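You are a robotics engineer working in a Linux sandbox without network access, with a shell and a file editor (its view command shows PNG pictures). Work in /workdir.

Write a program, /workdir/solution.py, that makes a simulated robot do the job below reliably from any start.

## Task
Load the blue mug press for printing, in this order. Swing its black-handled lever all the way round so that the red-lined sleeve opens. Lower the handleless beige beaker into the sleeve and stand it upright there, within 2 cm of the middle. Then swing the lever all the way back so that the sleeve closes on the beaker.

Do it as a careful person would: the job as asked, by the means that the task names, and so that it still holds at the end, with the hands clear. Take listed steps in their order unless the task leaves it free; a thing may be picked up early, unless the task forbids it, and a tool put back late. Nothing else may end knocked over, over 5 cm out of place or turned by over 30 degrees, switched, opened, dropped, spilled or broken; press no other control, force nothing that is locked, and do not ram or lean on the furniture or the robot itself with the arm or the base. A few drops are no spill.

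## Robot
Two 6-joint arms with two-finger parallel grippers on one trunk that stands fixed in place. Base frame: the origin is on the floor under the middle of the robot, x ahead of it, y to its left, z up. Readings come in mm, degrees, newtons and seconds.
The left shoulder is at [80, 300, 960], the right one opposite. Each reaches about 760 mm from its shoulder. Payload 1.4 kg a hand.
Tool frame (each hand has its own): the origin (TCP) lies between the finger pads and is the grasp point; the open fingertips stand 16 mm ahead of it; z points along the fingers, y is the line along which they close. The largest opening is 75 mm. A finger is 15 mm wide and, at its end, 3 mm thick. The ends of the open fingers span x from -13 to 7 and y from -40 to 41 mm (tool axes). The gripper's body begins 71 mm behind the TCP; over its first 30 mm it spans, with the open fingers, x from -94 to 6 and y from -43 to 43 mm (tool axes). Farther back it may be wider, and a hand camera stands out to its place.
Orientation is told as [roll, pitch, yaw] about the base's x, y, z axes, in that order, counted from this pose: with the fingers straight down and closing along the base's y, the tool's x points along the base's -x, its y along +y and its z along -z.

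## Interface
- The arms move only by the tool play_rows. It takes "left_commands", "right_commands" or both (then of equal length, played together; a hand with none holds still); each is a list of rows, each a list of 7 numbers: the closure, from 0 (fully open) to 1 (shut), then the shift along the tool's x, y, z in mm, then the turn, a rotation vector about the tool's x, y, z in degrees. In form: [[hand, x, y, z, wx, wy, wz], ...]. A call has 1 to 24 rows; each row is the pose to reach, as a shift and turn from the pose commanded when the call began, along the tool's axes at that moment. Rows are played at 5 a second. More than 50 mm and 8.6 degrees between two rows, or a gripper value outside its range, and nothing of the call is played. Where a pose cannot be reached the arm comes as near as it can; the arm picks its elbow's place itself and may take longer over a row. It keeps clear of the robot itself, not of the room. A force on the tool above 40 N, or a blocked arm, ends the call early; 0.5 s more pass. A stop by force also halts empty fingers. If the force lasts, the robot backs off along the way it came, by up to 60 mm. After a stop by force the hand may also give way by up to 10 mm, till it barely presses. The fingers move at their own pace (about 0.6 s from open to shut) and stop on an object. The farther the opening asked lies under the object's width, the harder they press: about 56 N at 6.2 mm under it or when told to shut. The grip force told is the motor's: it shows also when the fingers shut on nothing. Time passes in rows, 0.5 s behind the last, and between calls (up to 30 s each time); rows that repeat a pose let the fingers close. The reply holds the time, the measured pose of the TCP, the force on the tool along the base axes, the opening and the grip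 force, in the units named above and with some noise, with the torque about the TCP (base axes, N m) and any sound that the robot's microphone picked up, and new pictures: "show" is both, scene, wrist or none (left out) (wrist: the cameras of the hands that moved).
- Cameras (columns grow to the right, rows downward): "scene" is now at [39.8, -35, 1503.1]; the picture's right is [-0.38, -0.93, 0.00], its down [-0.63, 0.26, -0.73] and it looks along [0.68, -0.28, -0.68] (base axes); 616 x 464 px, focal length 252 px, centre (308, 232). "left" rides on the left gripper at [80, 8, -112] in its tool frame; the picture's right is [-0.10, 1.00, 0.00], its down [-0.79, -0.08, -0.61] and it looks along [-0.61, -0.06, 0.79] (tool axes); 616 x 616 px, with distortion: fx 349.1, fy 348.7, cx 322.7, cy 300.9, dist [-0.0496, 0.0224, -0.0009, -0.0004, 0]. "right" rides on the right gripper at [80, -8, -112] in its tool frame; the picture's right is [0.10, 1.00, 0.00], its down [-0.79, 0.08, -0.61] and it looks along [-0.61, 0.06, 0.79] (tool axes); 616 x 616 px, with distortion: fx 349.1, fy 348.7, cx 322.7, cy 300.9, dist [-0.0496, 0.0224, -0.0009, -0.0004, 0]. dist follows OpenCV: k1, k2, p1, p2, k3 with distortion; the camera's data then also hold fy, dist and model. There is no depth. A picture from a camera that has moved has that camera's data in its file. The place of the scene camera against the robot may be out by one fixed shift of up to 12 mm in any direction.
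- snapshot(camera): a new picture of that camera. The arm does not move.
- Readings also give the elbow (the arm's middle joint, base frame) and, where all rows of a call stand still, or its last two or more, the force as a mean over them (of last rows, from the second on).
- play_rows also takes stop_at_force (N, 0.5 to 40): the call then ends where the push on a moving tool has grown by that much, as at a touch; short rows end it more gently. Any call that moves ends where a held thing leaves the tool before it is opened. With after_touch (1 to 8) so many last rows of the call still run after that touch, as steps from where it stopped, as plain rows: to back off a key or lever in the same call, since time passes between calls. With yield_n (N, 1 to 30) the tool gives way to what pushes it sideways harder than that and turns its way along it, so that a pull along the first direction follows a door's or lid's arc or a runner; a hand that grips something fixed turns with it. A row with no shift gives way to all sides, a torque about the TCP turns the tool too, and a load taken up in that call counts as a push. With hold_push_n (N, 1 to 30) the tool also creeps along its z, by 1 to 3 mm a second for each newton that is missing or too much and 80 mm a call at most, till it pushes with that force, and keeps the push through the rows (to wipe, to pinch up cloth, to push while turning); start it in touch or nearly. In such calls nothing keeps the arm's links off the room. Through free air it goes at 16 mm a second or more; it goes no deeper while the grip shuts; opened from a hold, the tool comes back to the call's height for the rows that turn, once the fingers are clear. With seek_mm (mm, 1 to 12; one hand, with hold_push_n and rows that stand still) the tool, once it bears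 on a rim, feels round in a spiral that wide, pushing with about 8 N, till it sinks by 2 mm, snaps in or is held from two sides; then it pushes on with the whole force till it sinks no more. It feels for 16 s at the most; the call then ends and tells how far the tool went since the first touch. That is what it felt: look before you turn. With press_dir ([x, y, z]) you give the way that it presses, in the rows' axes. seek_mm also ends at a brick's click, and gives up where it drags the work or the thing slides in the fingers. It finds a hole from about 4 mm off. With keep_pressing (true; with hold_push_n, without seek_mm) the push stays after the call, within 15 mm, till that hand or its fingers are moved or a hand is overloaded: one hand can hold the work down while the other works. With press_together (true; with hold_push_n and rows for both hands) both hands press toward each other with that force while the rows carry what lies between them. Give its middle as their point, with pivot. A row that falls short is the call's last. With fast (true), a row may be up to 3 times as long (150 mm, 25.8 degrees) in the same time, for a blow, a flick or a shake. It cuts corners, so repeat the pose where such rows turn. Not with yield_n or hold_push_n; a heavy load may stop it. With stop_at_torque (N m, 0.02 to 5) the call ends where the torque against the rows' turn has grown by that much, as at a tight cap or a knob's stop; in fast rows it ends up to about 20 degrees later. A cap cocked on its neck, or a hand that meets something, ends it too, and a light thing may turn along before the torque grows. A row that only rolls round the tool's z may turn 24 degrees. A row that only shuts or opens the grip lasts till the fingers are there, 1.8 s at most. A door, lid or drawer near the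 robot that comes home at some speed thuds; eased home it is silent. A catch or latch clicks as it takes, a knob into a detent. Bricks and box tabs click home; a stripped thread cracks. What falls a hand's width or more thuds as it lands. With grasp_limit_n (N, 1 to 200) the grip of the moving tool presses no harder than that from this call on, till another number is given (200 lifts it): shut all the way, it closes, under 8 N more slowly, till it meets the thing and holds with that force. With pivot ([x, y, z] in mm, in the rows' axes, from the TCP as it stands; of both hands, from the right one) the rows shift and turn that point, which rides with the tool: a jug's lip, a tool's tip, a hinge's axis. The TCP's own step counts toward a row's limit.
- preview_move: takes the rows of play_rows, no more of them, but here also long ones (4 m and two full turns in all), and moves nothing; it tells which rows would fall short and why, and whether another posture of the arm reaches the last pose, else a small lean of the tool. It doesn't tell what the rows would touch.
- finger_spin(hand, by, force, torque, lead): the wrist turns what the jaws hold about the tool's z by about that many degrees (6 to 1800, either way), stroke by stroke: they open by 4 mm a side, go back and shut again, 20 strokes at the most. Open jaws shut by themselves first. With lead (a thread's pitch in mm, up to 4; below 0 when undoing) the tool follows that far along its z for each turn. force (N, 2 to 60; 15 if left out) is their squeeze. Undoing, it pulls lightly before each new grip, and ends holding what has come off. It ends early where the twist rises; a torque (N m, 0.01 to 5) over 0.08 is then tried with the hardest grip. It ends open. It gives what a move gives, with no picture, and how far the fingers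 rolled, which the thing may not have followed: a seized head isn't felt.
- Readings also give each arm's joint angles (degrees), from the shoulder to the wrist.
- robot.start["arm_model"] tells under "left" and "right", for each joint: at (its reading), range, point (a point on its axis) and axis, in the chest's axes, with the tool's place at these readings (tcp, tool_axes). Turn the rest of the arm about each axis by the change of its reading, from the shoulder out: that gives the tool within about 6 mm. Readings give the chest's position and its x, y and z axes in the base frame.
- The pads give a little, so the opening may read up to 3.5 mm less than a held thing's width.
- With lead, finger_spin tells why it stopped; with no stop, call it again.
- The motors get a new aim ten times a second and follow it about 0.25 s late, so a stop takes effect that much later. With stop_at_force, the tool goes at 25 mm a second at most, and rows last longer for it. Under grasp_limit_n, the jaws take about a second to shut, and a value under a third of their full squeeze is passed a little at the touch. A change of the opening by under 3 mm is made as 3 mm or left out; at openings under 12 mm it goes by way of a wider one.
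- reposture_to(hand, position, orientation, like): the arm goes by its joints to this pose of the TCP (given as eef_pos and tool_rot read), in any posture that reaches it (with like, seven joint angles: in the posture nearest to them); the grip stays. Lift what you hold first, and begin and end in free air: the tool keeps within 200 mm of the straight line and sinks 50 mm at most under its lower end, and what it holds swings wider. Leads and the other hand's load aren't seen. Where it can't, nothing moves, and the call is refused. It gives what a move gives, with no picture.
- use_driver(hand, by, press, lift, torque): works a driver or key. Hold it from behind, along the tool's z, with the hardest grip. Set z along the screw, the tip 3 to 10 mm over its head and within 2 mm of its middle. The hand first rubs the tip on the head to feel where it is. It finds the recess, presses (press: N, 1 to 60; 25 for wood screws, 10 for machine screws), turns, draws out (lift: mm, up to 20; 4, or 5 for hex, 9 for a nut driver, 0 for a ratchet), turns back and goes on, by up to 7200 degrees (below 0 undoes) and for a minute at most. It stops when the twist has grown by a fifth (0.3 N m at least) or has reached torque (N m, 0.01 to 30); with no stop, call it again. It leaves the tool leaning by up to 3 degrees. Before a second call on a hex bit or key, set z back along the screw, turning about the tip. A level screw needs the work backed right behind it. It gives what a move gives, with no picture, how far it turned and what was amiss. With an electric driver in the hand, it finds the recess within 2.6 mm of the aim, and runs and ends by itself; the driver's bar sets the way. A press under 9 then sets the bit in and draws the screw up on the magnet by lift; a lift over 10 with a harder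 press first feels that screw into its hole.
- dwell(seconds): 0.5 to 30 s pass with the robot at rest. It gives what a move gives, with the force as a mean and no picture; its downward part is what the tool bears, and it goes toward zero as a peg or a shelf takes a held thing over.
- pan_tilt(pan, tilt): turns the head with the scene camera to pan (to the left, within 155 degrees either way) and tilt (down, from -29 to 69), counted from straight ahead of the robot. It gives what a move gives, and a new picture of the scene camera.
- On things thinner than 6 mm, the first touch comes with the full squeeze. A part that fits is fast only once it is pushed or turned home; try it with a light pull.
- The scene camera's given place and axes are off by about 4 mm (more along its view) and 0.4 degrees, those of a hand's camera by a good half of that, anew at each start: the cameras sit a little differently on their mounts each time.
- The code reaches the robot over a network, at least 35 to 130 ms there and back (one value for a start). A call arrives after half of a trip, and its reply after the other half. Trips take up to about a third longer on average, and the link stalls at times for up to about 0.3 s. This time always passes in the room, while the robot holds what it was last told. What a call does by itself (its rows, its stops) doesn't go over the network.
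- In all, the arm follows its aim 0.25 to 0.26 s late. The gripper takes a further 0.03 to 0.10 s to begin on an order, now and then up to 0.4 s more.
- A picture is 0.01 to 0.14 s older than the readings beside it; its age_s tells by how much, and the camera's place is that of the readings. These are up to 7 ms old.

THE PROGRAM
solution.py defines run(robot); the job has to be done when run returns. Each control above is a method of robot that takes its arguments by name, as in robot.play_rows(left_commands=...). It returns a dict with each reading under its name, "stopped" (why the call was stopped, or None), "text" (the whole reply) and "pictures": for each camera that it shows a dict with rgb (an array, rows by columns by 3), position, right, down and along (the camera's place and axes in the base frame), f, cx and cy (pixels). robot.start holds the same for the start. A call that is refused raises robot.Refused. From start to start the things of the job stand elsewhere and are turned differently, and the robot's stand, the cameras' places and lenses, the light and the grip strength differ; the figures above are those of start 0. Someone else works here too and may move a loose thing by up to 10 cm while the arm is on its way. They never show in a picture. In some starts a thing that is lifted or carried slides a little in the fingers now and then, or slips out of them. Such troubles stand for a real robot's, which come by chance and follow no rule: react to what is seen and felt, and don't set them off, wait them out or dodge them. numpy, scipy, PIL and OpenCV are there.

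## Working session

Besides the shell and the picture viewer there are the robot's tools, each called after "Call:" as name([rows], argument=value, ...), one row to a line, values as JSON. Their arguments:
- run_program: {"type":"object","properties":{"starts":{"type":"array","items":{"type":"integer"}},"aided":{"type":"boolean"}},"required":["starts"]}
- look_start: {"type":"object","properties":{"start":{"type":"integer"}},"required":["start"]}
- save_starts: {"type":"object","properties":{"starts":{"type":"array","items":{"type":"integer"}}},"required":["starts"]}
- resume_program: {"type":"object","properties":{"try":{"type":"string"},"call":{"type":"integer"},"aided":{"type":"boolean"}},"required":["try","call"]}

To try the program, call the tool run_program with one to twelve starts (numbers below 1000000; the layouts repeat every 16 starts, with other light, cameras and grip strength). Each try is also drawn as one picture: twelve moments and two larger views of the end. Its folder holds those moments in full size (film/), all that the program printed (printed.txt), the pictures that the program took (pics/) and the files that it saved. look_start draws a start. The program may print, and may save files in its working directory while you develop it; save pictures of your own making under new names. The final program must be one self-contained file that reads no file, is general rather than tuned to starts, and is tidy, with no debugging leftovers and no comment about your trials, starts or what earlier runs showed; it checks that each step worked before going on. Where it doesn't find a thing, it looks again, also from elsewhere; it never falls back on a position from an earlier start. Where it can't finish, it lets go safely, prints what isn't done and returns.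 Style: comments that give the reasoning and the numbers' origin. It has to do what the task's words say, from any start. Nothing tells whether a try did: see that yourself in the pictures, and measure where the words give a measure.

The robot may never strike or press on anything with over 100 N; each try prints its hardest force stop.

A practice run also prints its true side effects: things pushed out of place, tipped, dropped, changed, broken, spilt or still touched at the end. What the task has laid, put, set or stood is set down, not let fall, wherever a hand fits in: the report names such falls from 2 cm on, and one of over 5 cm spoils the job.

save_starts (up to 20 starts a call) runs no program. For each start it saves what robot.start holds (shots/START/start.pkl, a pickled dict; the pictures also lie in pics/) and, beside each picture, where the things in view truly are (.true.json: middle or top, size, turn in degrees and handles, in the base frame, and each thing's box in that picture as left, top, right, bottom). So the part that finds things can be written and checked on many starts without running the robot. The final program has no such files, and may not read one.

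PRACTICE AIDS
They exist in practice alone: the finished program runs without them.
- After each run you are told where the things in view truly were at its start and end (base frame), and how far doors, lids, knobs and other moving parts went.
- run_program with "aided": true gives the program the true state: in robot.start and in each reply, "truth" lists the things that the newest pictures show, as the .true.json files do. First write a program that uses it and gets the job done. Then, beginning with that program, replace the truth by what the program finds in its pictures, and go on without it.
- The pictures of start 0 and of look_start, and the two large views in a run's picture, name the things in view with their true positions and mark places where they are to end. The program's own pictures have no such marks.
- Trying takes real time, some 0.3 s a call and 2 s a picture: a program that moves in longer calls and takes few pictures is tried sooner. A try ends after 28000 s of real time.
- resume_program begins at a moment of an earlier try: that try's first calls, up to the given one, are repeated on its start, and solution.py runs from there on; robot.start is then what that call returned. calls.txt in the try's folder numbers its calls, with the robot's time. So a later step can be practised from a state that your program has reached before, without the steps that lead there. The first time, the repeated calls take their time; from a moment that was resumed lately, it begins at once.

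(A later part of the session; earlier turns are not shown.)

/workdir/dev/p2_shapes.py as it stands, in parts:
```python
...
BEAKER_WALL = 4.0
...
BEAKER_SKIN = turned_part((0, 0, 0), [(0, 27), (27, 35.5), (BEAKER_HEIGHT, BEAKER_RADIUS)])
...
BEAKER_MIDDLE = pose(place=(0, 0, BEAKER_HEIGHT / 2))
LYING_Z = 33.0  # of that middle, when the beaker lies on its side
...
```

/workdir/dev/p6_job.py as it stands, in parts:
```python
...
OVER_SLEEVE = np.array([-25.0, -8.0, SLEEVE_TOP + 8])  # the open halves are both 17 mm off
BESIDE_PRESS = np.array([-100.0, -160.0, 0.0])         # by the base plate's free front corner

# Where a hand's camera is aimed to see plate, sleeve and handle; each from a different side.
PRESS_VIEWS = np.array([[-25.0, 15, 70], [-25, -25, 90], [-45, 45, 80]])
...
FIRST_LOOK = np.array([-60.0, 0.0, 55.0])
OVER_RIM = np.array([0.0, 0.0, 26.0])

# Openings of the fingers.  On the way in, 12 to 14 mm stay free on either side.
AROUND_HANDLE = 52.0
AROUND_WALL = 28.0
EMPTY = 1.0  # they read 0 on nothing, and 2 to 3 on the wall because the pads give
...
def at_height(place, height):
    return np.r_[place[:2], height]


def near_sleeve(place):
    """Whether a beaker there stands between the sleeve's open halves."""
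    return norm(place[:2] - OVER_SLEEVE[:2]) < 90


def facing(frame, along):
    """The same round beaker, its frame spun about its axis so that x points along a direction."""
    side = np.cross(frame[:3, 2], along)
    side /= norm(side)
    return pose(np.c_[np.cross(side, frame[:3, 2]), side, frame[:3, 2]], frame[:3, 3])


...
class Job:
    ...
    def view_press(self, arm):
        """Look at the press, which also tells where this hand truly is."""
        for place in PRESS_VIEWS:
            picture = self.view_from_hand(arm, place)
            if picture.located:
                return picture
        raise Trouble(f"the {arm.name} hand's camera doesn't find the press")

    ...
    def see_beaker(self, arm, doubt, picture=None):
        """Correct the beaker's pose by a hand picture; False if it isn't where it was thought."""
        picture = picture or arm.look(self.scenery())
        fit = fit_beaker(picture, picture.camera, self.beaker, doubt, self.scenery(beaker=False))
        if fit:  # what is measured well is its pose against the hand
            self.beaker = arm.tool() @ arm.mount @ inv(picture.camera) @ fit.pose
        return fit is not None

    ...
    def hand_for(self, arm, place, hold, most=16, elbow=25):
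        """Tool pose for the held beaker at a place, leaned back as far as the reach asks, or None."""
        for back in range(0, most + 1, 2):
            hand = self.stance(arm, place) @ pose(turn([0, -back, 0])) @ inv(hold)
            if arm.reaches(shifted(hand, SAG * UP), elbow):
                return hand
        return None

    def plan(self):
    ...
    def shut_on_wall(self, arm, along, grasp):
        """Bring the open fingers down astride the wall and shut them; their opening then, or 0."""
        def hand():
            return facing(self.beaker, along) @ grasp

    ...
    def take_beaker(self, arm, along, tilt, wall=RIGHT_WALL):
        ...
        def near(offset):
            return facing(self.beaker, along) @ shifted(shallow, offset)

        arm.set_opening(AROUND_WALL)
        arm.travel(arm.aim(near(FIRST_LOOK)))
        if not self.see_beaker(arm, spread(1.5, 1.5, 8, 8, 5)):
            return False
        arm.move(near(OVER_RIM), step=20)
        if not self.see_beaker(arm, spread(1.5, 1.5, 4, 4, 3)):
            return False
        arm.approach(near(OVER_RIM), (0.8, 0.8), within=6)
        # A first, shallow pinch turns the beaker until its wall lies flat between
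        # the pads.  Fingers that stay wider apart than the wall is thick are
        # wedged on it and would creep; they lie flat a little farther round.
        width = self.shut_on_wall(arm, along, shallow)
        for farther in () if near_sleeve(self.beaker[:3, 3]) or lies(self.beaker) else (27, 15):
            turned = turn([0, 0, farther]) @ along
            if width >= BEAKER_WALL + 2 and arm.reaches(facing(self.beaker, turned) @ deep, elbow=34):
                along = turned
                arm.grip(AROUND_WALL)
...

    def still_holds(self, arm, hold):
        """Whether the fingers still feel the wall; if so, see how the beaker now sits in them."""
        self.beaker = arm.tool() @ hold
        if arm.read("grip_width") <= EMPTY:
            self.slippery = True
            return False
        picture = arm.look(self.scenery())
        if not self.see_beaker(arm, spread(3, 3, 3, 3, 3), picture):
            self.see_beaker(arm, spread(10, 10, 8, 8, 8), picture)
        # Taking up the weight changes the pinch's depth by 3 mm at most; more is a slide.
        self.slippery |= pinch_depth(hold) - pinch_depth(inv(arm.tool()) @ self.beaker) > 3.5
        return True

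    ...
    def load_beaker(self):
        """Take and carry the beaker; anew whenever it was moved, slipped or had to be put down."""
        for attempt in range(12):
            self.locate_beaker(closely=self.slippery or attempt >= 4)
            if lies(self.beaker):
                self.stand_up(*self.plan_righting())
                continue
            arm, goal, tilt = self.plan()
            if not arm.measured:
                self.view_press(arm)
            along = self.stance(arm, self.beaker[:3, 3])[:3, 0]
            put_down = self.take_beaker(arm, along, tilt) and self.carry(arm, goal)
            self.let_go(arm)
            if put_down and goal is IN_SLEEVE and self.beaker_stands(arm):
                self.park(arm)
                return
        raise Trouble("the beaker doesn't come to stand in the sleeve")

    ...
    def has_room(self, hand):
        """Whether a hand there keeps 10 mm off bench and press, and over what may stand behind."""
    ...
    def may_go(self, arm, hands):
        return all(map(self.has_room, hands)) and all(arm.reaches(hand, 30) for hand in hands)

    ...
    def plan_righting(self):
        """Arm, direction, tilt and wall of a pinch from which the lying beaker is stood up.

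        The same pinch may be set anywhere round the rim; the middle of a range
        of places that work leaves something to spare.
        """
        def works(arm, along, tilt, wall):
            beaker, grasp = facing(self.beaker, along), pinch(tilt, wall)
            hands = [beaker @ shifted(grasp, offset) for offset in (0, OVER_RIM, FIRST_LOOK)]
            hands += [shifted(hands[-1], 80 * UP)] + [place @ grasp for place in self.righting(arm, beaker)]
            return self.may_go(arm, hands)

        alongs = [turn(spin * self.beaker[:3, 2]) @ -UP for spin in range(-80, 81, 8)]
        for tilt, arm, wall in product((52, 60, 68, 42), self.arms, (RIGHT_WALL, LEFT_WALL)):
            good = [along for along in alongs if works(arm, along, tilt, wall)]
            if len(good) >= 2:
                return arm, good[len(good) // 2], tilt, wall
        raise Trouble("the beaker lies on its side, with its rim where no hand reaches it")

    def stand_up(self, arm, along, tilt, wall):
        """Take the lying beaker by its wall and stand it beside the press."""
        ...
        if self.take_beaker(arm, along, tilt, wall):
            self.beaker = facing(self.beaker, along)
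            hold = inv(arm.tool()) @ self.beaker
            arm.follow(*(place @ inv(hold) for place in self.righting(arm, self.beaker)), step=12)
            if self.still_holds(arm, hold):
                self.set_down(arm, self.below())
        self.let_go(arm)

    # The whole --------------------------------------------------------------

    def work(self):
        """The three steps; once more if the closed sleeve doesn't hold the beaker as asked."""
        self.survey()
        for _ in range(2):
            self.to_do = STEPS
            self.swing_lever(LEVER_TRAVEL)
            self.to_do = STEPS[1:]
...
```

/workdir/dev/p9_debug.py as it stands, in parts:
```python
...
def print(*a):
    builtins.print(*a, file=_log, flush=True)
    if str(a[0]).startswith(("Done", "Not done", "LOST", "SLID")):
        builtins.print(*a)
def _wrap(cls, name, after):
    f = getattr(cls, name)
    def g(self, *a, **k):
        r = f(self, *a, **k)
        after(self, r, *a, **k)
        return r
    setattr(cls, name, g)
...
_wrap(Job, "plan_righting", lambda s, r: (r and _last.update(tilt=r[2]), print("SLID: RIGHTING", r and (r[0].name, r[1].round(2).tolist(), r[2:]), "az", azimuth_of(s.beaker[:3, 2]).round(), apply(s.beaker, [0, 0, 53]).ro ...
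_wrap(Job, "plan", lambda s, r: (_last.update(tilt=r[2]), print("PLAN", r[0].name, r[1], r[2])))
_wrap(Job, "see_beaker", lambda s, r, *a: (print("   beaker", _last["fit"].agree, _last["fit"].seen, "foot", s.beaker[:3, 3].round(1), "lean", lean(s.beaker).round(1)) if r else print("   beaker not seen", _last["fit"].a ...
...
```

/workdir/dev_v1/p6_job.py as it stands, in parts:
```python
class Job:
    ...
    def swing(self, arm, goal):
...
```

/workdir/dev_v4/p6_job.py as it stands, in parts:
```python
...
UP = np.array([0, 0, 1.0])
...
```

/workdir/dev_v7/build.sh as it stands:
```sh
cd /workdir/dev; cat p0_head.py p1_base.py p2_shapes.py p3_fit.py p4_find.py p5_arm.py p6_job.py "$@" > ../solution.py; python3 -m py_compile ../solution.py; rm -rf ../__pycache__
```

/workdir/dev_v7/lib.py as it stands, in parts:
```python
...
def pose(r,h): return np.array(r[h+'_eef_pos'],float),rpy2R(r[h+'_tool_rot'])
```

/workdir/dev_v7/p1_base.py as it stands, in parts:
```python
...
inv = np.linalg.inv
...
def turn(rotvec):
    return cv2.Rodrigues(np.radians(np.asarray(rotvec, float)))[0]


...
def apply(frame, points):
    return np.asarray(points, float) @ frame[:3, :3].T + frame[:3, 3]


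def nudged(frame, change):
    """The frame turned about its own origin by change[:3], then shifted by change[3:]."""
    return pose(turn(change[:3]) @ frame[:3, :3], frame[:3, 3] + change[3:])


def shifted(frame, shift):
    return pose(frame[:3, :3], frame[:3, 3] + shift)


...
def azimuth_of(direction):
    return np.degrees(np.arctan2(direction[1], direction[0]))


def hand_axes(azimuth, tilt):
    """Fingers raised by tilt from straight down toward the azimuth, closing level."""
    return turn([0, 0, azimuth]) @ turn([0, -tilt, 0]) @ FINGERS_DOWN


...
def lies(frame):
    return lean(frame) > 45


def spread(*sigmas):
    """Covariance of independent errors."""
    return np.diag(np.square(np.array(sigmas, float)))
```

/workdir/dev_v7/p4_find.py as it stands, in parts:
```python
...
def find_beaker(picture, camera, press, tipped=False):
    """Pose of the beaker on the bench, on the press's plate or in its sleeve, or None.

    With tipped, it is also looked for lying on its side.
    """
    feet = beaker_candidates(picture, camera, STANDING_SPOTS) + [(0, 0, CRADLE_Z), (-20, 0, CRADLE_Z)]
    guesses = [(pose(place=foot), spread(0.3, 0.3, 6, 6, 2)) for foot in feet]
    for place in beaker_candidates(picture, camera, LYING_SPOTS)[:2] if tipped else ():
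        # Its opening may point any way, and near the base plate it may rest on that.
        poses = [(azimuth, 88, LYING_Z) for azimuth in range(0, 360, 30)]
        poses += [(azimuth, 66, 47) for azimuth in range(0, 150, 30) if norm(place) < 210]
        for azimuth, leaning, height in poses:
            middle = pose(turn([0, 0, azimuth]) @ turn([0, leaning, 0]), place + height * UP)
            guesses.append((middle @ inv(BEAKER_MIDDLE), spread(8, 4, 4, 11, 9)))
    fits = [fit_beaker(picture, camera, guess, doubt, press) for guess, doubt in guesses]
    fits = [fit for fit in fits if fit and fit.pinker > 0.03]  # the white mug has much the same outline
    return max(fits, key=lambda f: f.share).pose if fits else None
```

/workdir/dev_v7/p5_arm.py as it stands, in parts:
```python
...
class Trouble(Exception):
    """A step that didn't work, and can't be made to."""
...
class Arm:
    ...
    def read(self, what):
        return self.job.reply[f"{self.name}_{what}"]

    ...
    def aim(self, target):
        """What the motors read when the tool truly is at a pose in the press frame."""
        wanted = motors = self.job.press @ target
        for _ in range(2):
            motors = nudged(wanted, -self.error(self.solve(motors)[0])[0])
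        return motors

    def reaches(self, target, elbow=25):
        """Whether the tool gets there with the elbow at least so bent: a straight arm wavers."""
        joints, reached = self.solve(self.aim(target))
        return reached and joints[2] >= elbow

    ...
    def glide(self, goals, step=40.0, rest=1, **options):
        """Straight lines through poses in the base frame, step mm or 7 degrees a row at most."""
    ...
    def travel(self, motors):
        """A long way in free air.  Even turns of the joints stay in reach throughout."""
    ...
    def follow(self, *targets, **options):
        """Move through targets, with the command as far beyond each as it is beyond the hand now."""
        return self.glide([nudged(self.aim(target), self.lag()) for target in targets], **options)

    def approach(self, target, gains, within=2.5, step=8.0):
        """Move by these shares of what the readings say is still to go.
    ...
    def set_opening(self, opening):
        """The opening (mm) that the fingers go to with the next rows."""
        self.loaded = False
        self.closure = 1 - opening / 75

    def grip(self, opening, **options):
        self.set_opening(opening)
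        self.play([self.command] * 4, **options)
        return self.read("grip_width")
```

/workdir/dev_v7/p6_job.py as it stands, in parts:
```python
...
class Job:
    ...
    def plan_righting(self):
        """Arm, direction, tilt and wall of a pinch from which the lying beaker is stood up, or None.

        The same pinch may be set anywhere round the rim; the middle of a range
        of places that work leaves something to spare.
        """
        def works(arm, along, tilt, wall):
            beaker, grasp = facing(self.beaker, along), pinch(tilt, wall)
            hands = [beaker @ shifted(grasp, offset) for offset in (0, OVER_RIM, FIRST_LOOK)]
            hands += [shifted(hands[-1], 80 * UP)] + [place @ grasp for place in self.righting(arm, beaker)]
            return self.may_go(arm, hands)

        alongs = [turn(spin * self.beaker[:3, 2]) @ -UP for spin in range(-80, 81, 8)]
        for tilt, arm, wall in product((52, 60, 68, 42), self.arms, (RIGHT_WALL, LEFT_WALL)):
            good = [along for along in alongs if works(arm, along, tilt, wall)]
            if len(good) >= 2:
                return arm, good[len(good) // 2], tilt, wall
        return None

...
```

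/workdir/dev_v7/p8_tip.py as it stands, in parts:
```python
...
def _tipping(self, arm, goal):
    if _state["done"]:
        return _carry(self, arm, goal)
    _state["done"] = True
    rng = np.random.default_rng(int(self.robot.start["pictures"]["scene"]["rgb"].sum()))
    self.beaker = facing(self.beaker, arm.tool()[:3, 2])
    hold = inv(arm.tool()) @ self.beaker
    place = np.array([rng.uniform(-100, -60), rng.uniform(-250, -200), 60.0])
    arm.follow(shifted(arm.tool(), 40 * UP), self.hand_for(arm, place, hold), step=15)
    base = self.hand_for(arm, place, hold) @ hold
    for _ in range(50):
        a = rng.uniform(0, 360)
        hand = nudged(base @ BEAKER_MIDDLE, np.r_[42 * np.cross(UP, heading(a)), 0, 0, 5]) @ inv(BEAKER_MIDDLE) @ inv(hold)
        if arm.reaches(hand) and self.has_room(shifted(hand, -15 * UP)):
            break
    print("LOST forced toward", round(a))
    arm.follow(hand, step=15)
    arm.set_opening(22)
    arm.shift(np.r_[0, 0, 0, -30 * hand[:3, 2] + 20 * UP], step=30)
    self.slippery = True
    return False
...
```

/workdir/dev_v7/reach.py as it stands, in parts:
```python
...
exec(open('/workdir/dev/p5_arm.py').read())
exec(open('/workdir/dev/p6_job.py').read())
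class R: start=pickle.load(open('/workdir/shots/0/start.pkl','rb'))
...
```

```bash
cd /workdir; python3 - <<'EOF'
p='dev/p6_job.py'; s=open(p).read()
s=s.replace('''BESIDE_PRESS = np.array([-100.0, -160.0, 0.0])         # by the base plate's free front corner
''','''BESIDE_PRESS = np.array([-100.0, -160.0, 0.0])         # by the base plate's free front corner
ROOM_TO_LIE = np.array([-115.0, -235.0, LYING_Z])      # for its middle: 60 mm free all round
''')
s=s.replace('''OVER_RIM = np.array([0.0, 0.0, 26.0])
''','''OVER_RIM = np.array([0.0, 0.0, 26.0])
OFF_FOOT = pose(place=(8, 0, -45))  # likewise for a lying beaker's foot, but in tool axes
''')
s=s.replace('''                self.stand_up(*self.plan_righting())
                continue
''','''                self.recover_beaker()
                continue
''')
s=s.replace('''of a pinch from which the lying beaker is stood up.''','''of a pinch from which the lying beaker is stood up, or None.''')
s=s.replace('''        raise Trouble("the beaker lies on its side, with its rim where no hand reaches it")
''','''        return None
''')
s=s.replace('''    # The whole ---''','''    def swing(self, tilt, goal):
        """Tool poses that lead the lying beaker by its foot until its rim faces an azimuth.

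        The pads take its last 15 mm, where it is 12 mm narrower than they open,
        and lift it a little; its rim slides on the bench.
        """
        azimuth, middle = azimuth_of(self.beaker[:3, 2]), self.beaker @ BEAKER_MIDDLE
        grasp = pose(hand_axes(azimuth, tilt), apply(self.beaker, (0, 0, 4)))
        change = np.r_[0, 0, goal - azimuth, ROOM_TO_LIE - middle[:3, 3]]
        swung = [nudged(middle, share * change) @ inv(middle) @ grasp for share in (0.1, 0.4, 0.7, 1)]
        return [grasp] + [pose(hand[:3, :3], at_height(hand[:3, 3], LYING_Z + 5)) for hand in swung]

    def plan_swing(self):
        """Arm, tilt and goal of a swing.  From 80 degrees to the left on, a hand gets at the rim."""
        for goal, tilt, arm in product((105, 98, 91, 84), (30, 15, 42, 3), self.arms):
            hands = self.swing(tilt, goal)
            if self.may_go(arm, [hands[-1] @ OFF_FOOT, hands[0] @ OFF_FOOT] + hands):
                return arm, tilt, goal
        raise Trouble("the beaker lies on its side where no hand can take it")

    def swing_round(self, arm, tilt, goal):
        """Take the lying beaker by its foot, turn it on the bench, and let go again."""
        arm.set_opening(75)
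        self.view_press(arm)
        for height in (90, 0):
            arm.travel(arm.aim(shifted(self.swing(tilt, goal)[0] @ OFF_FOOT, height * UP)))
        if self.see_beaker(arm, spread(3, 2, 4, 6, 6)):
            grasp, *swung = self.swing(tilt, goal)
            arm.approach(grasp @ OFF_FOOT, (0.8, 0.8))
            arm.approach(grasp, (0.6, 0.7, 0.8, 0.8, 0.8))
            if arm.grip(0, grasp_limit_n=20) > 45:  # the tapered foot is 54 mm wide at least
                arm.follow(*swung, step=12)
            arm.grip(75)
            arm.glide([arm.command @ OFF_FOOT], step=15)
        arm.travel(shifted(arm.command, 90 * UP))

    def recover_beaker(self):
        """Stand the beaker up; if its rim faces away from both hands, turn it round first."""
        righting = self.plan_righting()
        if righting:
            self.stand_up(*righting)
        else:
            self.swing_round(*self.plan_swing())

    # The whole ---''')

old=s[s.index("        # A first, shallow pinch turns"):s.index("    def still_holds")]
new='''        if not lies(self.beaker):
            # A first, shallow pinch turns the beaker until its wall lies flat between
            # the pads.  Fingers that stay wider apart than the wall is thick are
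            # wedged on it and would creep; they lie flat a little farther round.
            width = self.shut_on_wall(arm, along, shallow)
            for farther in () if near_sleeve(self.beaker[:3, 3]) else (27, 15):
                turned = turn([0, 0, farther]) @ along
                if width >= BEAKER_WALL + 2 and arm.reaches(facing(self.beaker, turned) @ deep, elbow=34):
                    along = turned
                    arm.grip(AROUND_WALL)
                    arm.approach(near(0), (1,))
                    width = self.shut_on_wall(arm, along, shallow)
            arm.grip(AROUND_WALL)
        if self.see_beaker(arm, spread(1.5, 1.5, 6, 6, 3)):
            arm.loaded = self.shut_on_wall(arm, along, deep) > EMPTY
        return arm.loaded

'''
s=s.replace(old,new)
open(p,'w').write(s)

p='dev/p4_find.py'; s=open(p).read()
s=s.replace('''    fits = [fit for fit in fits if fit and fit.pinker > 0.03]  # the white mug has much the same outline
''','''    fits = [fit for fit in fits if fit and fit.pinker > 0.03]  # the white mug has much the same outline
    # Part of a standing beaker can pass for a lying one, but fits less well or only sunk in the bench.
    fits = [fit for fit in fits
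            if not lies(fit.pose) or (fit.share > 0.72 and apply(fit.pose, BEAKER_SKIN)[:, 2].min() > -10)]
''')
open(p,'w').write(s)

p='dev/p9_debug.py'; s=open(p).read()
s=s.replace('''_wrap(Job, "plan", ''','''_wrap(Job, "plan_swing", lambda s, r: print("SLID: SWING", r[0].name, r[1:]))
_wrap(Job, "plan", ''',1)
open(p,'w').write(s)
p='dev/p8_tip.py'; s=open(p).read()
s=s.replace("rng.uniform(-250, -200), 60.0]","rng.uniform(-250, -200), 35.0]").replace("a = rng.uniform(0, 360)","a = rng.uniform(-30, 75)").replace("42 * np.cross","45 * np.cross").replace("self.has_room(shifted(hand, -15 * UP))","self.has_room(shifted(hand, -5 * UP))")
open(p,'w').write(s)
EOF
sh dev/build.sh p9_debug.py p8_tip.py; awk 'length>110' dev/p[0-6]*.py
```

```text
(no output)
```

Call:
run_program(starts=[640,641,642,643,645], aided=true)

```text
start 640: the program ran to its end; ended at 122 s after 60 calls; force stops 0; side effects: bisque ware tipped; bisque ware was dropped, not set down; bisque beaker was let fall 6 cm into its place; picture: runs/040_start640/film.png
truly, at the start (base frame, mm): mug press clamp middle [528.0, 8.0, 974.0], turned to 58.0 degrees (shut 0.0, open 58.0); bisque beaker middle [528.0, -220.0, 933.0], turned -39.0 degrees; mug press cradle top [598.0, 0.0, 904.0], turned -90.0 degrees; hardboard place mat middle [513.0, 280.0, 886.0], turned -87.0 degrees; hardboard place mat middle [513.0, 280.0, 882.0], turned -90.0 degrees; heat press heat dial middle [599.0, 465.0, 922.0], turned to 0.0 degrees (shut 0.0, open 180.0); transfer card middle [678.0, 280.0, 883.0], turned -93.0 degrees; transfer card middle [678.0, 280.0, 881.0], turned -90.0 degrees; screen bench fourth unit top drawer middle [617.0, 407.0, 741.0], slid to 0.0 (shut 0.0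, open 380.0); mug with transfer middle [668.0, -247.0, 927.0], turned -90.0 degrees; heat press power switch middle [631.0, 480.0, 1015.0], turned to -24.0 degrees (shut -24.0, open 24.0); mug press jaw middle [573.0, 4.0, 949.0], turned to -0.0 degrees (shut 0.0, open 14.0); screen bench fourth unit second drawer middle [617.0, 407.0, 595.0], slid to 0.0 (shut 0.0, open 380.0); mug press middle [633.0, 0.0, 960.0], turned -90.0 degrees; heat press middle [698.0, 625.0, 947.0], turned -90.0 degrees; screen bench fifth unit door middle [449.0, -162.0, 466.0], turned to 0.0 degrees (shut 0.0, open 95.0)
truly, at the end (base frame, mm): mug press clamp middle [510.0, 87.0, 974.0], turned to -0.0 degrees (shut 0.0, open 58.0); bisque beaker middle [586.0, -176.0, 912.0], turned -48.0 degrees; mug press cradle top [598.0, 0.0, 904.0], turned -90.0 degrees; hardboard place mat middle [513.0, 280.0, 886.0], turned -87.0 degrees; hardboard place mat middle [513.0, 280.0, 882.0], turned -90.0 degrees; heat press power switch middle [631.0, 480.0, 1015.0], turned to -24.0 degrees (shut -24.0, open 24.0); heat press heat dial middle [599.0, 465.0, 922.0], turned to 0.0 degrees (shut 0.0, open 180.0); mug press jaw middle [530.0, 46.0, 949.0], turned to -0.0 degrees (shut 0.0, open 14.0); transfer card middle [678.0, 280.0, 883.0], turned -93.0 degrees; mug with transfer middle [668.0, -247.0, 927.0], turned -90.0 degrees; transfer card middle [678.0, 280.0, 881.0], turned -90.0 degrees
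truly, parts that move: mug press clamp turns from 0 (shut) to 58 (open) degrees: 58 at the start, -0 to 58 on the way, -0 at the end; heat press heat dial turns from 0 (shut) to 180 (open) degrees: 0 at the start, 0 to 0 on the way, 0 at the end; screen bench fourth unit top drawer slides from 0 (shut) to 380 (open) mm: 0 at the start, 0 to 0 on the way, 0 at the end; heat press power switch turns from -24 (shut) to 24 (open) degrees: -24 at the start, -24 to -24 on the way, -24 at the end; mug press jaw turns from 0 (shut) to 14 (open) degrees: -0 at the start, -0 to -0 on the way, -0 at the end; screen bench fourth unit second drawer slides from 0 (shut) to 380 (open) mm: 0 at the start, 0 to 0 on the way, 0 at the end; screen bench fifth unit door turns from 0 (shut) to 95 (open) degrees: 0 at the start, 0 to 0 on the way, 0 at the end; mug press power switch turns from -24 (shut) to 24 (open) degrees: -24 at the start, -24 to -24 on the way, -24 at the end
LOST forced toward 48
SLID: RIGHTING None az 38.0 [ -17. -179.   36.]
Not done: stand the beaker in the sleeve, close the sleeve on it (the beaker lies on its side where no hand can take it).

start 641: the program ran to its end; ended at 216 s after 116 calls; force stops 0; side effects: none; picture: runs/040_start641/film.png
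truly, at the start (base frame, mm): mug press clamp middle [528.0, -42.0, 974.0], turned to 58.0 degrees (shut 0.0, open 58.0); bisque beaker middle [560.0, -301.0, 933.0], turned 76.0 degrees; mug press cradle top [598.0, -50.0, 904.0], turned -90.0 degrees; hardboard place mat middle [513.0, 230.0, 886.0], turned -87.0 degrees; hardboard place mat middle [513.0, 230.0, 882.0], turned -90.0 degrees; heat press heat dial middle [599.0, 415.0, 922.0], turned to 0.0 degrees (shut 0.0, open 180.0); screen bench fourth unit top drawer middle [617.0, 357.0, 741.0], slid to 0.0 (shut 0.0, open 380.0); mug with transfer middle [668.0, -297.0, 927.0], turned -90.0 degrees; transfer card middle [678.0, 230.0, 883.0], turned -93.0 degrees; transfer card middle [678.0, 230.0, 881.0], turned -90.0 degrees; mug press jaw middle [573.0, -46.0, 949.0], turned to -0.0 degrees (shut 0.0, open 14.0); screen bench fourth unit second drawer middle [617.0, 357.0, 595.0], slid to 0.0 (shut 0.0, open 380.0); mug press middle [633.0, -50.0, 960.0], turned -90.0 degrees; heat press middle [698.0, 575.0, 947.0], turned -90.0 degrees; screen bench fifth unit door middle [449.0, -212.0, 466.0], turned to 0.0 degrees (shut 0.0, open 95.0)
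truly, at the end (base frame, mm): mug press clamp middle [528.0, -42.0, 974.0], turned to 57.9 degrees (shut 0.0, open 58.0); bisque beaker middle [604.0, -48.0, 959.0], turned 71.0 degrees; mug press cradle top [598.0, -50.0, 904.0], turned -90.0 degrees; hardboard place mat middle [513.0, 230.0, 886.0], turned -87.0 degrees; hardboard place mat middle [513.0, 230.0, 882.0], turned -90.0 degrees; heat press power switch middle [631.0, 430.0, 1015.0], turned to -24.0 degrees (shut -24.0, open 24.0); heat press heat dial middle [599.0, 415.0, 922.0], turned to 0.0 degrees (shut 0.0, open 180.0); mug with transfer middle [668.0, -297.0, 927.0], turned -90.0 degrees; transfer card middle [678.0, 230.0, 883.0], turned -93.0 degrees; mug press jaw middle [570.0, -46.0, 949.0], turned to 2.6 degrees (shut 0.0, open 14.0); transfer card middle [678.0, 230.0, 881.0], turned -90.0 degrees; heat press hot plate middle [683.0, 620.0, 1117.0], slid to -0.0 (shut 0.0, open 14.0); heat press middle [698.0, 575.0, 947.0], turned -90.0 degrees
truly, parts that move: mug press clamp turns from 0 (shut) to 58 (open) degrees: 58 at the start, -0 to 58 on the way, 57.9 at the end; heat press heat dial turns from 0 (shut) to 180 (open) degrees: 0 at the start, 0 to 0 on the way, 0 at the end; screen bench fourth unit top drawer slides from 0 (shut) to 380 (open) mm: 0 at the start, 0 to 0 on the way, 0 at the end; mug press jaw turns from 0 (shut) to 14 (open) degrees: -0 at the start, -0 to 2.7 on the way, 2.6 at the end; screen bench fourth unit second drawer slides from 0 (shut) to 380 (open) mm: 0 at the start, 0 to 0 on the way, 0 at the end; screen bench fifth unit door turns from 0 (shut) to 95 (open) degrees: 0 at the start, 0 to 0 on the way, 0 at the end; heat press hot plate slides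 from 0 (shut) to 14 (open) mm: -0 at the start, -0 to -0 on the way, -0 at the end; mug press power switch turns from -24 (shut) to 24 (open) degrees: -24 at the start, -24 to -24 on the way, -24 at the end
LOST forced toward 61
Done: the beaker stands in the closed sleeve, 6 mm from its middle.

start 642: the program ran to its end; ended at 331 s after 157 calls; force stops 0; side effects: none; picture: runs/040_start642/film.png
truly, at the start (base frame, mm): mug press clamp middle [528.0, 58.0, 974.0], turned to 58.0 degrees (shut 0.0, open 58.0); bisque beaker middle [462.0, -243.0, 933.0], turned 117.0 degrees; mug press cradle top [598.0, 50.0, 904.0], turned -90.0 degrees; hardboard place mat middle [513.0, 330.0, 886.0], turned -87.0 degrees; hardboard place mat middle [513.0, 330.0, 882.0], turned -90.0 degrees; transfer card middle [678.0, 330.0, 883.0], turned -93.0 degrees; transfer card middle [678.0, 330.0, 881.0], turned -90.0 degrees; screen bench fourth unit top drawer middle [617.0, 457.0, 741.0], slid to 0.0 (shut 0.0, open 380.0); mug press jaw middle [573.0, 54.0, 949.0], turned to -0.0 degrees (shut 0.0, open 14.0); heat press power switch middle [631.0, 530.0, 1015.0], turned to -24.0 degrees (shut -24.0, open 24.0); mug with transfer middle [668.0, -197.0, 927.0], turned -90.0 degrees; mug press middle [633.0, 50.0, 960.0], turned -90.0 degrees; screen bench fourth unit second drawer middle [617.0, 457.0, 595.0], slid to 0.0 (shut 0.0, open 380.0)
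truly, at the end (base frame, mm): mug press clamp middle [528.0, 58.0, 974.0], turned to 57.9 degrees (shut 0.0, open 58.0); bisque beaker middle [607.0, 50.0, 958.0], turned -122.0 degrees; hardboard place mat middle [513.0, 330.0, 886.0], turned -87.0 degrees; hardboard place mat middle [513.0, 330.0, 882.0], turned -90.0 degrees; heat press heat dial middle [599.0, 515.0, 922.0], turned to 0.0 degrees (shut 0.0, open 180.0); transfer card middle [678.0, 330.0, 883.0], turned -93.0 degrees; transfer card middle [678.0, 330.0, 881.0], turned -90.0 degrees; mug press jaw middle [570.0, 54.0, 949.0], turned to 2.4 degrees (shut 0.0, open 14.0); mug with transfer middle [669.0, -197.0, 927.0], turned -90.0 degrees
truly, parts that move: mug press clamp turns from 0 (shut) to 58 (open) degrees: 58 at the start, -0 to 58 on the way, 57.9 at the end; screen bench fourth unit top drawer slides from 0 (shut) to 380 (open) mm: 0 at the start, 0 to 0 on the way, 0 at the end; mug press jaw turns from 0 (shut) to 14 (open) degrees: -0 at the start, -0 to 2.5 on the way, 2.4 at the end; heat press power switch turns from -24 (shut) to 24 (open) degrees: -24 at the start, -24 to -24 on the way, -24 at the end; screen bench fourth unit second drawer slides from 0 (shut) to 380 (open) mm: 0 at the start, 0 to 0 on the way, 0 at the end; heat press heat dial turns from 0 (shut) to 180 (open) degrees: 0 at the start, 0 to 0 on the way, 0 at the end; mug press power switch turns from -24 (shut) to 24 (open) degrees: -24 at the start, -24 to -24 on the way, -24 at the end
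LOST forced toward -27
SLID: RIGHTING None az -16.0 [ -29. -227.   31.]
SLID: SWING right (15, 98)
SLID: RIGHTING ('left', [0.95, 0.07, -0.31], (52, -33.0)) az 96.0 [-112. -228.   35.]
Done: the beaker stands in the closed sleeve, 9 mm from its middle.

start 643: the program ran to its end; ended at 339 s after 170 calls; force stops 1, the hardest at 40 N; side effects: none; picture: runs/040_start643/film.png
truly, at the start (base frame, mm): mug press clamp middle [528.0, 8.0, 974.0], turned to 58.0 degrees (shut 0.0, open 58.0); bisque beaker middle [451.0, -224.0, 933.0], turned -79.0 degrees; mug press cradle top [598.0, 0.0, 904.0], turned -90.0 degrees; hardboard place mat middle [513.0, 280.0, 886.0], turned -87.0 degrees; hardboard place mat middle [513.0, 280.0, 882.0], turned -90.0 degrees; heat press heat dial middle [599.0, 465.0, 922.0], turned to 0.0 degrees (shut 0.0, open 180.0); transfer card middle [678.0, 280.0, 883.0], turned -93.0 degrees; transfer card middle [678.0, 280.0, 881.0], turned -90.0 degrees; screen bench fourth unit top drawer middle [617.0, 407.0, 741.0], slid to 0.0 (shut 0.0, open 380.0); mug press jaw middle [573.0, 4.0, 949.0], turned to -0.0 degrees (shut 0.0, open 14.0); mug with transfer middle [668.0, -247.0, 927.0], turned -90.0 degrees; screen bench fourth unit second drawer middle [617.0, 407.0, 595.0], slid to 0.0 (shut 0.0, open 380.0); heat press middle [698.0, 625.0, 947.0], turned -90.0 degrees; mug press middle [633.0, 0.0, 960.0], turned -90.0 degrees
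truly, at the end (base frame, mm): mug press clamp middle [528.0, 8.0, 974.0], turned to 57.9 degrees (shut 0.0, open 58.0); bisque beaker middle [605.0, 3.0, 958.0], turned 129.0 degrees; hardboard place mat middle [513.0, 280.0, 886.0], turned -87.0 degrees; hardboard place mat middle [513.0, 280.0, 882.0], turned -90.0 degrees; heat press power switch middle [631.0, 480.0, 1015.0], turned to -24.0 degrees (shut -24.0, open 24.0); heat press heat dial middle [599.0, 465.0, 922.0], turned to 0.0 degrees (shut 0.0, open 180.0); mug with transfer middle [668.0, -247.0, 927.0], turned -90.0 degrees; transfer card middle [678.0, 280.0, 883.0], turned -93.0 degrees; transfer card middle [678.0, 280.0, 881.0], turned -90.0 degrees
truly, parts that move: mug press clamp turns from 0 (shut) to 58 (open) degrees: 58 at the start, -0 to 58 on the way, 57.9 at the end; heat press heat dial turns from 0 (shut) to 180 (open) degrees: 0 at the start, 0 to 0 on the way, 0 at the end; screen bench fourth unit top drawer slides from 0 (shut) to 380 (open) mm: 0 at the start, 0 to 0 on the way, 0 at the end; mug press jaw turns from 0 (shut) to 14 (open) degrees: -0 at the start, -0 to 3.1 on the way, 2.9 at the end; screen bench fourth unit second drawer slides from 0 (shut) to 380 (open) mm: 0 at the start, 0 to 0 on the way, 0 at the end; mug press power switch turns from -24 (shut) to 24 (open) degrees: -24 at the start, -24 to -24 on the way, -24 at the end; heat press power switch turns from -24 (shut) to 24 (open) degrees: -24 at the start, -24 to -24 on the way, -24 at the end
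LOST forced toward 65
SLID: RIGHTING None az 66.0 [ -55. -174.   34.]
SLID: SWING right (15, 91)
SLID: RIGHTING ('left', [0.9, -0.05, -0.44], (60, -33.0)) az 88.0 [-108. -230.   33.]
Done: the beaker stands in the closed sleeve, 10 mm from its middle.

start 645: the program ran to its end; ended at 212 s after 113 calls; force stops 0; side effects: none; picture: runs/040_start645/film.png
truly, at the start (base frame, mm): mug press clamp middle [578.0, 158.0, 974.0], turned to 58.0 degrees (shut 0.0, open 58.0); bisque beaker middle [560.0, -136.0, 933.0], turned 95.0 degrees; hardboard place mat middle [563.0, 430.0, 886.0], turned -87.0 degrees; hardboard place mat middle [563.0, 430.0, 882.0], turned -90.0 degrees; mug press jaw middle [623.0, 154.0, 949.0], turned to -0.0 degrees (shut 0.0, open 14.0); transfer card middle [728.0, 430.0, 883.0], turned -93.0 degrees; transfer card middle [728.0, 430.0, 881.0], turned -90.0 degrees; mug press middle [683.0, 150.0, 960.0], turned -90.0 degrees; mug with transfer middle [718.0, -97.0, 927.0], turned -90.0 degrees; screen bench fourth unit top drawer middle [667.0, 557.0, 741.0], slid to 0.0 (shut 0.0, open 380.0)
truly, at the end (base frame, mm): mug press clamp middle [578.0, 158.0, 974.0], turned to 57.9 degrees (shut 0.0, open 58.0); bisque beaker middle [657.0, 153.0, 959.0], turned 115.0 degrees; hardboard place mat middle [563.0, 430.0, 886.0], turned -87.0 degrees; hardboard place mat middle [563.0, 430.0, 882.0], turned -90.0 degrees; mug press jaw middle [621.0, 154.0, 949.0], turned to 2.1 degrees (shut 0.0, open 14.0)
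truly, parts that move: mug press clamp turns from 0 (shut) to 58 (open) degrees: 58 at the start, -0 to 58 on the way, 57.9 at the end; mug press jaw turns from 0 (shut) to 14 (open) degrees: -0 at the start, -0 to 2.2 on the way, 2.1 at the end; screen bench fourth unit top drawer slides from 0 (shut) to 380 (open) mm: 0 at the start, 0 to 0 on the way, 0 at the end; mug press power switch turns from -24 (shut) to 24 (open) degrees: -24 at the start, -24 to -24 on the way, -24 at the end; heat press power switch turns from -24 (shut) to 24 (open) degrees: -24 at the start, -24 to -24 on the way, -24 at the end; heat press heat dial turns from 0 (shut) to 180 (open) degrees: 0 at the start, 0 to 0 on the way, 0 at the end
LOST forced toward 59
Done: the beaker stands in the closed sleeve, 9 mm from its middle.
```

```bash
cd /workdir; awk '/RIGHTING/{c++} c>=1' runs/040_start643/log.txt | grep -v "clamp" | cut -c1-200 | awk '/PLAN/{exit} {print}' | head -90; grep -n -i "stop\|force" runs/040_start643/log.txt | cut -c1-250
```

```text
SLID: RIGHTING None az 66.0 [ -55. -174.   34.]
SLID: SWING right (15, 91)
   right t 131.7 n 19 at [-139.3  -45.1  226.8] lag [ 0.3 -0.2 -0.1 -1.7 -2.7  2.5] q [33.5 28.1 45.2 66.2 91.9  1.5] F [-3.9, -3.8, -4.2] w 74.6 0.1  
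   look right 101/115 err [-0.2  1.4  0.2 -0.3 -8.5 -2.4] new [-0.   0.  -0.   0.2 -0.3 -0.1] sd [0.3 0.2 0.2 0.9 1.2 1. ] True
   right t 134.6 n 16 at [ -37.3 -205.6   49. ] lag [  3.9  -1.   -1.2 -10.1  23.4  30.7] q [ 10.6  60.4  24.5  81.8  75.  -53.9] F [4.2, 1.3, 0.5] w 75.0 1.0 stopped in row 11 (right hand): the force
   right t 137.3 n 11 at [ -79.2 -233.8   71.1] lag [ 0.3 -0.3  0.   2.9  3.1 -3.7] q [  9.2  45.9  46.   78.7  77.7 -57.4] F [6.5, 1.4, 1.8] w 74.6 0.2  
   look right 4/7 err [ 0.4  1.2 -0.1  3.3 -6.6  1.1] new [ 0.  -0.  -0.   1.6  0.4  0.6] sd [0.7 0.6 0.6 3.9 3.8 3.2] False
   beaker 98 108 foot [ -65.7 -240.9   30.5] lean 87.6
      TRUE bisque beaker [562.0, -193.0, 912.0] 88 None
   right t 139.7 n 7 at [ -76.5 -250.9   77.9] lag [ 0.1 -1.   0.7  0.6  2.5  2.5] q [  7.3  45.9  44.4  79.6  78.2 -56.5] F [-3.8, 0.3, -2.2] w 74.6 0.0  
   right t 140.6 n 2 at [ -73.9 -255.5   76.4] lag [-0.1 -1.4  0.7  0.4  0.7  5.6] q [  6.7  46.7  43.4  79.8  78.5 -55.7] F [-10.7, -0.7, -2.8] w 74.6 0.1  
   right t 142.8 n 8 at [ -65.  -248.5   54.1] lag [ 0.  -2.   0.1  3.4 -3.2 10.9] q [  7.3  48.2  45.8  75.3  78.5 -54.4] F [-1.1, -0.8, 1.1] w 74.6 0.1  
   right t 144.8 n 7 at [ -64.7 -240.3   33. ] lag [-0.  -1.3  0.1  2.8 -2.8  6.2] q [  8.3  49.6  48.1  72.7  78.4 -53.7] F [0.7, -0.8, 1.8] w 74.6 0.2  
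   right t 145.7 n 2 at [ -62.6 -237.6   31.2] lag [ 0.  -1.5 -0.   4.3 -2.4  6.4] q [  8.6  49.6  48.6  71.7  78.5 -53.5] F [1.7, -0.5, 1.4] w 74.6 0.1  
   right t 147.7 n 4 at [ -64.  -237.6   29.3] lag [ 0.  -1.3  0.   2.9 -2.5  4.5] q [  8.6  49.5  49.1  71.6  78.5 -53.5] F [5.1, 0.5, 2.6] w 68.3 18.5  
   right t 150.5 n 11 at [-109.4 -279.1   30.3] lag [ 0.1 -1.2  0.1  7.6  2.4 -3.2] q [  3.9  37.2  69.7  71.5  75.5 -88.2] F [5.9, 0.5, -0.6] w 67.3 20.7  
   right t 152.9 n 4 at [-109.2 -278.    29.8] lag [ 0.1 -1.3  0.2  7.8  3.5 -3.7] q [  4.1  37.3  69.7  71.3  75.5 -88.2] F [0.1, 0.0, -0.4] w 75.0 0.0  
   right t 155.0 n 8 at [-115.2 -298.1   70.8] lag [-0.  -0.3  0.   1.2  2.2 -4.4] q [  1.4  37.   61.   82.   75.6 -90.8] F [-0.4, 0.5, -1.5] w 75.0 0.0  
   right t 158.4 n 14 at [   6.6 -298.8  116.2] lag [-0.  -1.1  0.1  1.1  0.6  6.6] q [  1.2  56.4  18.9  83.1  75.6 -90.9] F [-0.3, 0.1, 0.8] w 75.0 0.1  
   right t 163.4 n 22 at [-288.  -371.9  217.8] lag [-0.3 -0.8  0.7  1.1 -0.7  0.1] q [-16.7 -17.8  95.9  66.4  85.8  -6.2] F [2.2, -0.1, 2.2] w 75.0 0.0  
   right t 167.8 n 19 at [-139.5  -45.6  228.1] lag [-0.1 -1.   0.  -2.  -3.2  3.9] q [33.9 27.3 46.5 65.2 92.6  1.1] F [-3.2, -2.4, -2.9] w 75.0 0.1  
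   look right 103/116 err [-0.1  1.4  0.2 -0.3 -8.3 -2.5] new [-0.   0.   0.  -0.   0.1 -0.1] sd [0.3 0.2 0.2 0.9 1.1 0.9] True
   right t 171.1 n 13 at [-203.8 -218.4  235. ] lag [-0.2 -0.8  0.3  3.7  2.1 -1.1] q [15.4 -0.8 78.5 64.7 93.2  2.4] F [3.0, 1.0, 2.8] w 75.0 0.0  
   look right 57/67 err [ 0.5  1.1  0.5 -0.2 -5.7 -2.1] new [ 0.   0.   0.  -0.2 -0.   0.1] sd [0.3 0.3 0.3 1.4 1.7 1.7] True
   right t 174.4 n 13 at [-286.  -372.7  217.5] lag [-0.3 -1.2  0.   3.2 -1.5 -0.2] q [-16.7 -17.8  96.1  65.7  86.1  -5.5] F [2.9, -0.2, 1.2] w 75.0 0.0  
   CANDS standing []
   CANDS lying [(117, 117, 1.0, [-108.0, -230.0, 33.0], 88), (115, 117, 0.98, [-108.0, -230.0, 33.0], 87), (113, 117, 0.97, [-108.0, -229.0, 34.0], 89)]
beaker at [-109.7 -282.9   31.4] middle [ 500. -229.  914.] lean 88.0 az 88.0
      TRUE bisque beaker [493.0, -228.0, 912.0] 88 None
SLID: RIGHTING ('left', [0.9, -0.05, -0.44], (60, -33.0)) az 88.0 [-108. -230.   33.]
   left t 186.0 n 19 at [-129.7   68.7  233.5] lag [-0.1 -0.4  0.1  0.4  3.2  3.9] q [29.3 35.8 29.1 78.7 89.8  1.3] F [-1.2, 0.7, -0.9] w 51.9 0.1  
   look left 102/117 err [ 0.8 -0.6  0.  -2.9  5.3  1.5] new [-0.  -0.   0.1  0.1 -0.1  0.5] sd [0.3 0.3 0.3 1.4 1.5 1.5] True
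   left t 191.5 n 23 at [-137.7 -125.3  165.1] lag [ 0.8  0.4  0.1  5.6  0.2 -8.1] q [ 45.   22.4  97.2  -5.  100.3 107.5] F [3.2, -3.1, -0.6] w 51.9 0.0  
   left t 194.2 n 11 at [-145.2 -118.1  103. ] lag [-0.2 -0.5  0.2  3.2  0.3  6.8] q [ 45.1  25.9 108.9 -21.5 100.4 107.6] F [-0.8, 0.9, 1.3] w 28.1 0.0  
   look left 17/24 err [ 1.1 -0.6  0.4 -1.2 -0.1 -1.6] new [-0.1  0.2 -0.   0.6 -2.6 -2.1] sd [0.6 0.6 0.6 3.9 5.4 4.9] False
   beaker 56 57 foot [-106.  -279.5   31.8] lean 88.0
      TRUE bisque beaker [493.0, -228.0, 912.0] 88 None
   left t 196.8 n 8 at [ -92.7 -144.1   73.5] lag [-0.4 -0.4  0.2  1.7  0.5  4.8] q [ 43.1  39.5  94.3 -20.7  99.3 107.5] F [-4.5, 3.8, 0.4] w 28.1 0.1  
   look left 17/22 err [ 0.6 -0.7  0.6 -6.  -5.1 -2.7] new [-0.5  0.1  0.2 -4.5 -8.  -3.1] sd [0.6 0.6 0.6 4.  5.5 4.9] False
   beaker 47 48 foot [-104.9 -277.2   32.7] lean 88.0
      TRUE bisque beaker [493.0, -228.0, 912.0] 88 None
   look left 17/22 err [ 0.7 -0.7  0.6 -6.  -5.  -2.6] new [-0.5  0.1  0.2 -4.5 -7.9 -3. ] sd [0.6 0.6 0.6 4.  5.5 4.9] False
   beaker 47 48 foot [-105.3 -277.2   32.9] lean 88.0
      TRUE bisque beaker [493.0, -228.0, 912.0] 88 None
   left t 199.5 n 6 at [ -88.8 -157.8   71.3] lag [-0.5 -0.8 -0.1  4.1  2.3  5.9] q [ 43.9  42.2  90.2 -19.2 100.  107.6] F [-3.2, 3.9, 0.4] w 28.1 0.0  
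   left t 201.3 n 6 at [ -89.5 -167.2   67.6] lag [-0.1 -0.8 -0.1  3.9  3.3  4.7] q [ 44.9  43.6  87.8 -17.5 101.2 108. ] F [-3.9, 4.4, 1.1] w 28.1 0.0  
   left t 202.3 n 2 at [ -90.4 -173.    65.9] lag [ 0.  -0.8 -0.1  3.1  3.1  3.4] q [ 45.4  44.5  86.5 -17.1 101.8 108.5] F [-4.7, 5.3, 1.0] w 28.1 0.2  
   left t 203.2 n 2 at [ -89.8 -174.7   65.8] lag [-0.1 -0.4  0.2  3.1  3.1  2.3] q [ 45.5  44.8  85.8 -16.5 101.9 109.1] F [-4.5, 4.1, 0.6] w 28.1 0.5  
   look left 10/18 err [ 1.2 -0.6  0.2 -1.7  0.7 -2.7] new [-0.   0.1 -0.1 -0.6 -2.2 -3.1] sd [0.6 0.6 0.6 4.1 5.5 4.9] False
   beaker 75 81 foot [-110.  -278.3   33.9] lean 88.2
      TRUE bisque beaker [493.0, -228.0, 912.0] 88 None
   left t 204.7 n 2 at [ -91.5 -176.7   66.1] lag [-0.1 -0.   0.4  2.3  2.7  1.9] q [ 45.4  44.9  85.7 -16.5 100.5 108.5] F [-3.8, 2.7, 1.1] w 28.1 0.2  
   left t 206.2 n 4 at [ -91.2 -179.1   74. ] lag [-1.2 -0.8  0.1  2.7  0.2  9.8] q [ 45.4  44.7  85.4 -17.4 100.1 108.6] F [-3.9, 4.1, -0.2] w 10.5 51.8  
   width 10.5
   left t 213.6 n 31 at [-135.4 -177.   116.6] lag [-0.4  0.4  0.2  3.1  0.5  1.2] q [46.7 44.3 56.4 21.5 77.6 -4. ] F [1.9, -3.2, 2.2] w 8.8 52.2  
   look left 0/0 err [ 0.7 -1.1  0.2  0.9  7.2 -2.7] new [0. 0. 0. 0. 0. 0.] sd [0.7 0.8 0.6 4.3 3.6 4.9] False
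   beaker 120 128 foot [-113.3 -178.1    9. ] lean 8.0
      TRUE bisque beaker [496.0, -175.0, 936.0] 8 None
   hold [ 6.   3.2 -0.4 -9.1  0.2  1.2] True
   left t 214.9 n 2 at [-138.8 -179.9  115.4] lag [-0.5  0.4  0.2  3.7  1.5  3. ] q [47.5 44.3 56.4 21.6 79.1 -4.7] F [1.8, -1.5, 2.2] w 8.8 51.9  
   left t 215.9 n 2 at [-141.7 -183.   113.8] lag [-0.3 -0.1  0.4  4.5  2.   4.4] q [48.5 44.3 56.6 21.5 81.1 -5.6] F [3.1, -2.1, 3.0] w 8.7 51.6  
   left t 216.9 n 2 at [-143.7 -185.2  112.4] lag [-0.4 -0.2  0.5  4.7  1.9  6. ] q [49.2 44.3 56.7 21.5 82.5 -6.5] F [1.7, -2.8, 2.8] w 8.7 52.0  
   left t 217.8 n 2 at [-145.4 -186.2  111. ] lag [-0.6 -0.1  0.3  4.2  1.8  7.5] q [49.6 44.4 56.8 21.4 83.3 -7.4] F [-1.8, 1.8, 0.8] w 8.7 51.4  
   left t 218.8 n 2 at [-146.4 -187.9  110.1] lag [-0.8 -0.3  0.3  3.5  0.5  9.6] q [50.1 44.4 57.1 21.1 84.3 -8. ] F [3.8, -5.0, 3.6] w 8.7 51.6  
   left t 219.8 n 2 at [-146.1 -187.6  109.7] lag [-1.2 -0.1  0.3  3.7  0.4 12.2] q [50.1 44.4 57.1 21.1 84.3 -8. ] F [1.2, -1.3, 3.0] w 8.7 51.6  
   set down True [-114.2 -180.3    4.8]
   left t 221.3 n 4 at [-146.2 -187.4  106.5] lag [-0.7 -0.2  0.3  3.6  0.6  9. ] q [50.2 44.7 57.  21.3 84.6 -8.3] F [-2.4, 4.0, 0.3] w 21.8 0.0  
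   left t 224.3 n 12 at [-164.3 -161.5  148. ] lag [ 0.1  0.4  0.4  4.5 -2.7 -7.7] q [49.9 36.9 60.1 27.  84.5 -8.5] F [4.2, -5.4, 1.4] w 21.8 0.0  
   left t 230.6 n 26 at [-279.5  372.   220.4] lag [ 0.1 -0.3 -0.2  5.1 -0.5  0.3] q [-16.  -16.7  94.8  66.8  86.4  -5.1] F [2.7, 0.1, 2.3] w 21.8 0.0  
   right t 235.0 n 19 at [-140.3  -44.4  226.8] lag [-0.1 -0.9 -0.  -2.8 -2.   2.6] q [34.  27.1 47.  65.  92.6  1.2] F [-3.7, -3.2, -3.8] w 75.0 0.0  
   look right 102/115 err [-0.2  1.4  0.2 -0.4 -8.3 -2.5] new [-0.   0.  -0.  -0.1  0.  -0.1] sd [0.2 0.2 0.2 0.8 1.  0.9] True
   right t 238.4 n 13 at [-205.7 -219.6  235.2] lag [-0.3 -0.8  0.3  1.8  0.9 -1. ] q [15.3 -1.1 78.8 64.8 93.1  2.1] F [1.7, 0.5, 0.7] w 75.0 0.0  
   look right 54/69 err [ 0.5  1.1  0.5 -0.2 -5.7 -2.1] new [ 0.   0.   0.1 -0.1  0.  -0. ] sd [0.3 0.3 0.3 1.3 1.5 1.5] True
   right t 241.7 n 13 at [-286.8 -371.8  217.5] lag [-0.4 -1.2 -0.1  2.3 -0.6 -0.1] q [-16.4 -18.1  96.3  65.7  86.5  -5.2] F [2.1, -0.2, 2.5] w 75.0 0.1  
   CANDS standing [(158, 170, 0.93, [-108.0, -182.0, 53.0], 57), (157, 170, 0.92, [-109.0, -183.0, 53.0], -157)]
   CANDS lying [(66, 87, 0.76, [0.0, -156.0, 13.0], 156), (60, 87, 0.69, [-5.0, -142.0, 14.0], -122), (90, 143, 0.63, [-94.0, -174.0, 46.0], 26)]
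beaker at [-108.2 -182.3   -0.1] middle [ 499. -181.  933.] lean 0.0 az 57.0
      TRUE bisque beaker [490.0, -181.0, 933.0] 0 None
87:LOST forced toward 65
107:   right t 134.6 n 16 at [ -37.3 -205.6   49. ] lag [  3.9  -1.   -1.2 -10.1  23.4  30.7] q [ 10.6  60.4  24.5  81.8  75.  -53.9] F [4.2, 1.3, 0.5] w 75.0 1.0 stopped in row 11 (right hand): the force on the tool passed its limit at 40 N (the rea
```

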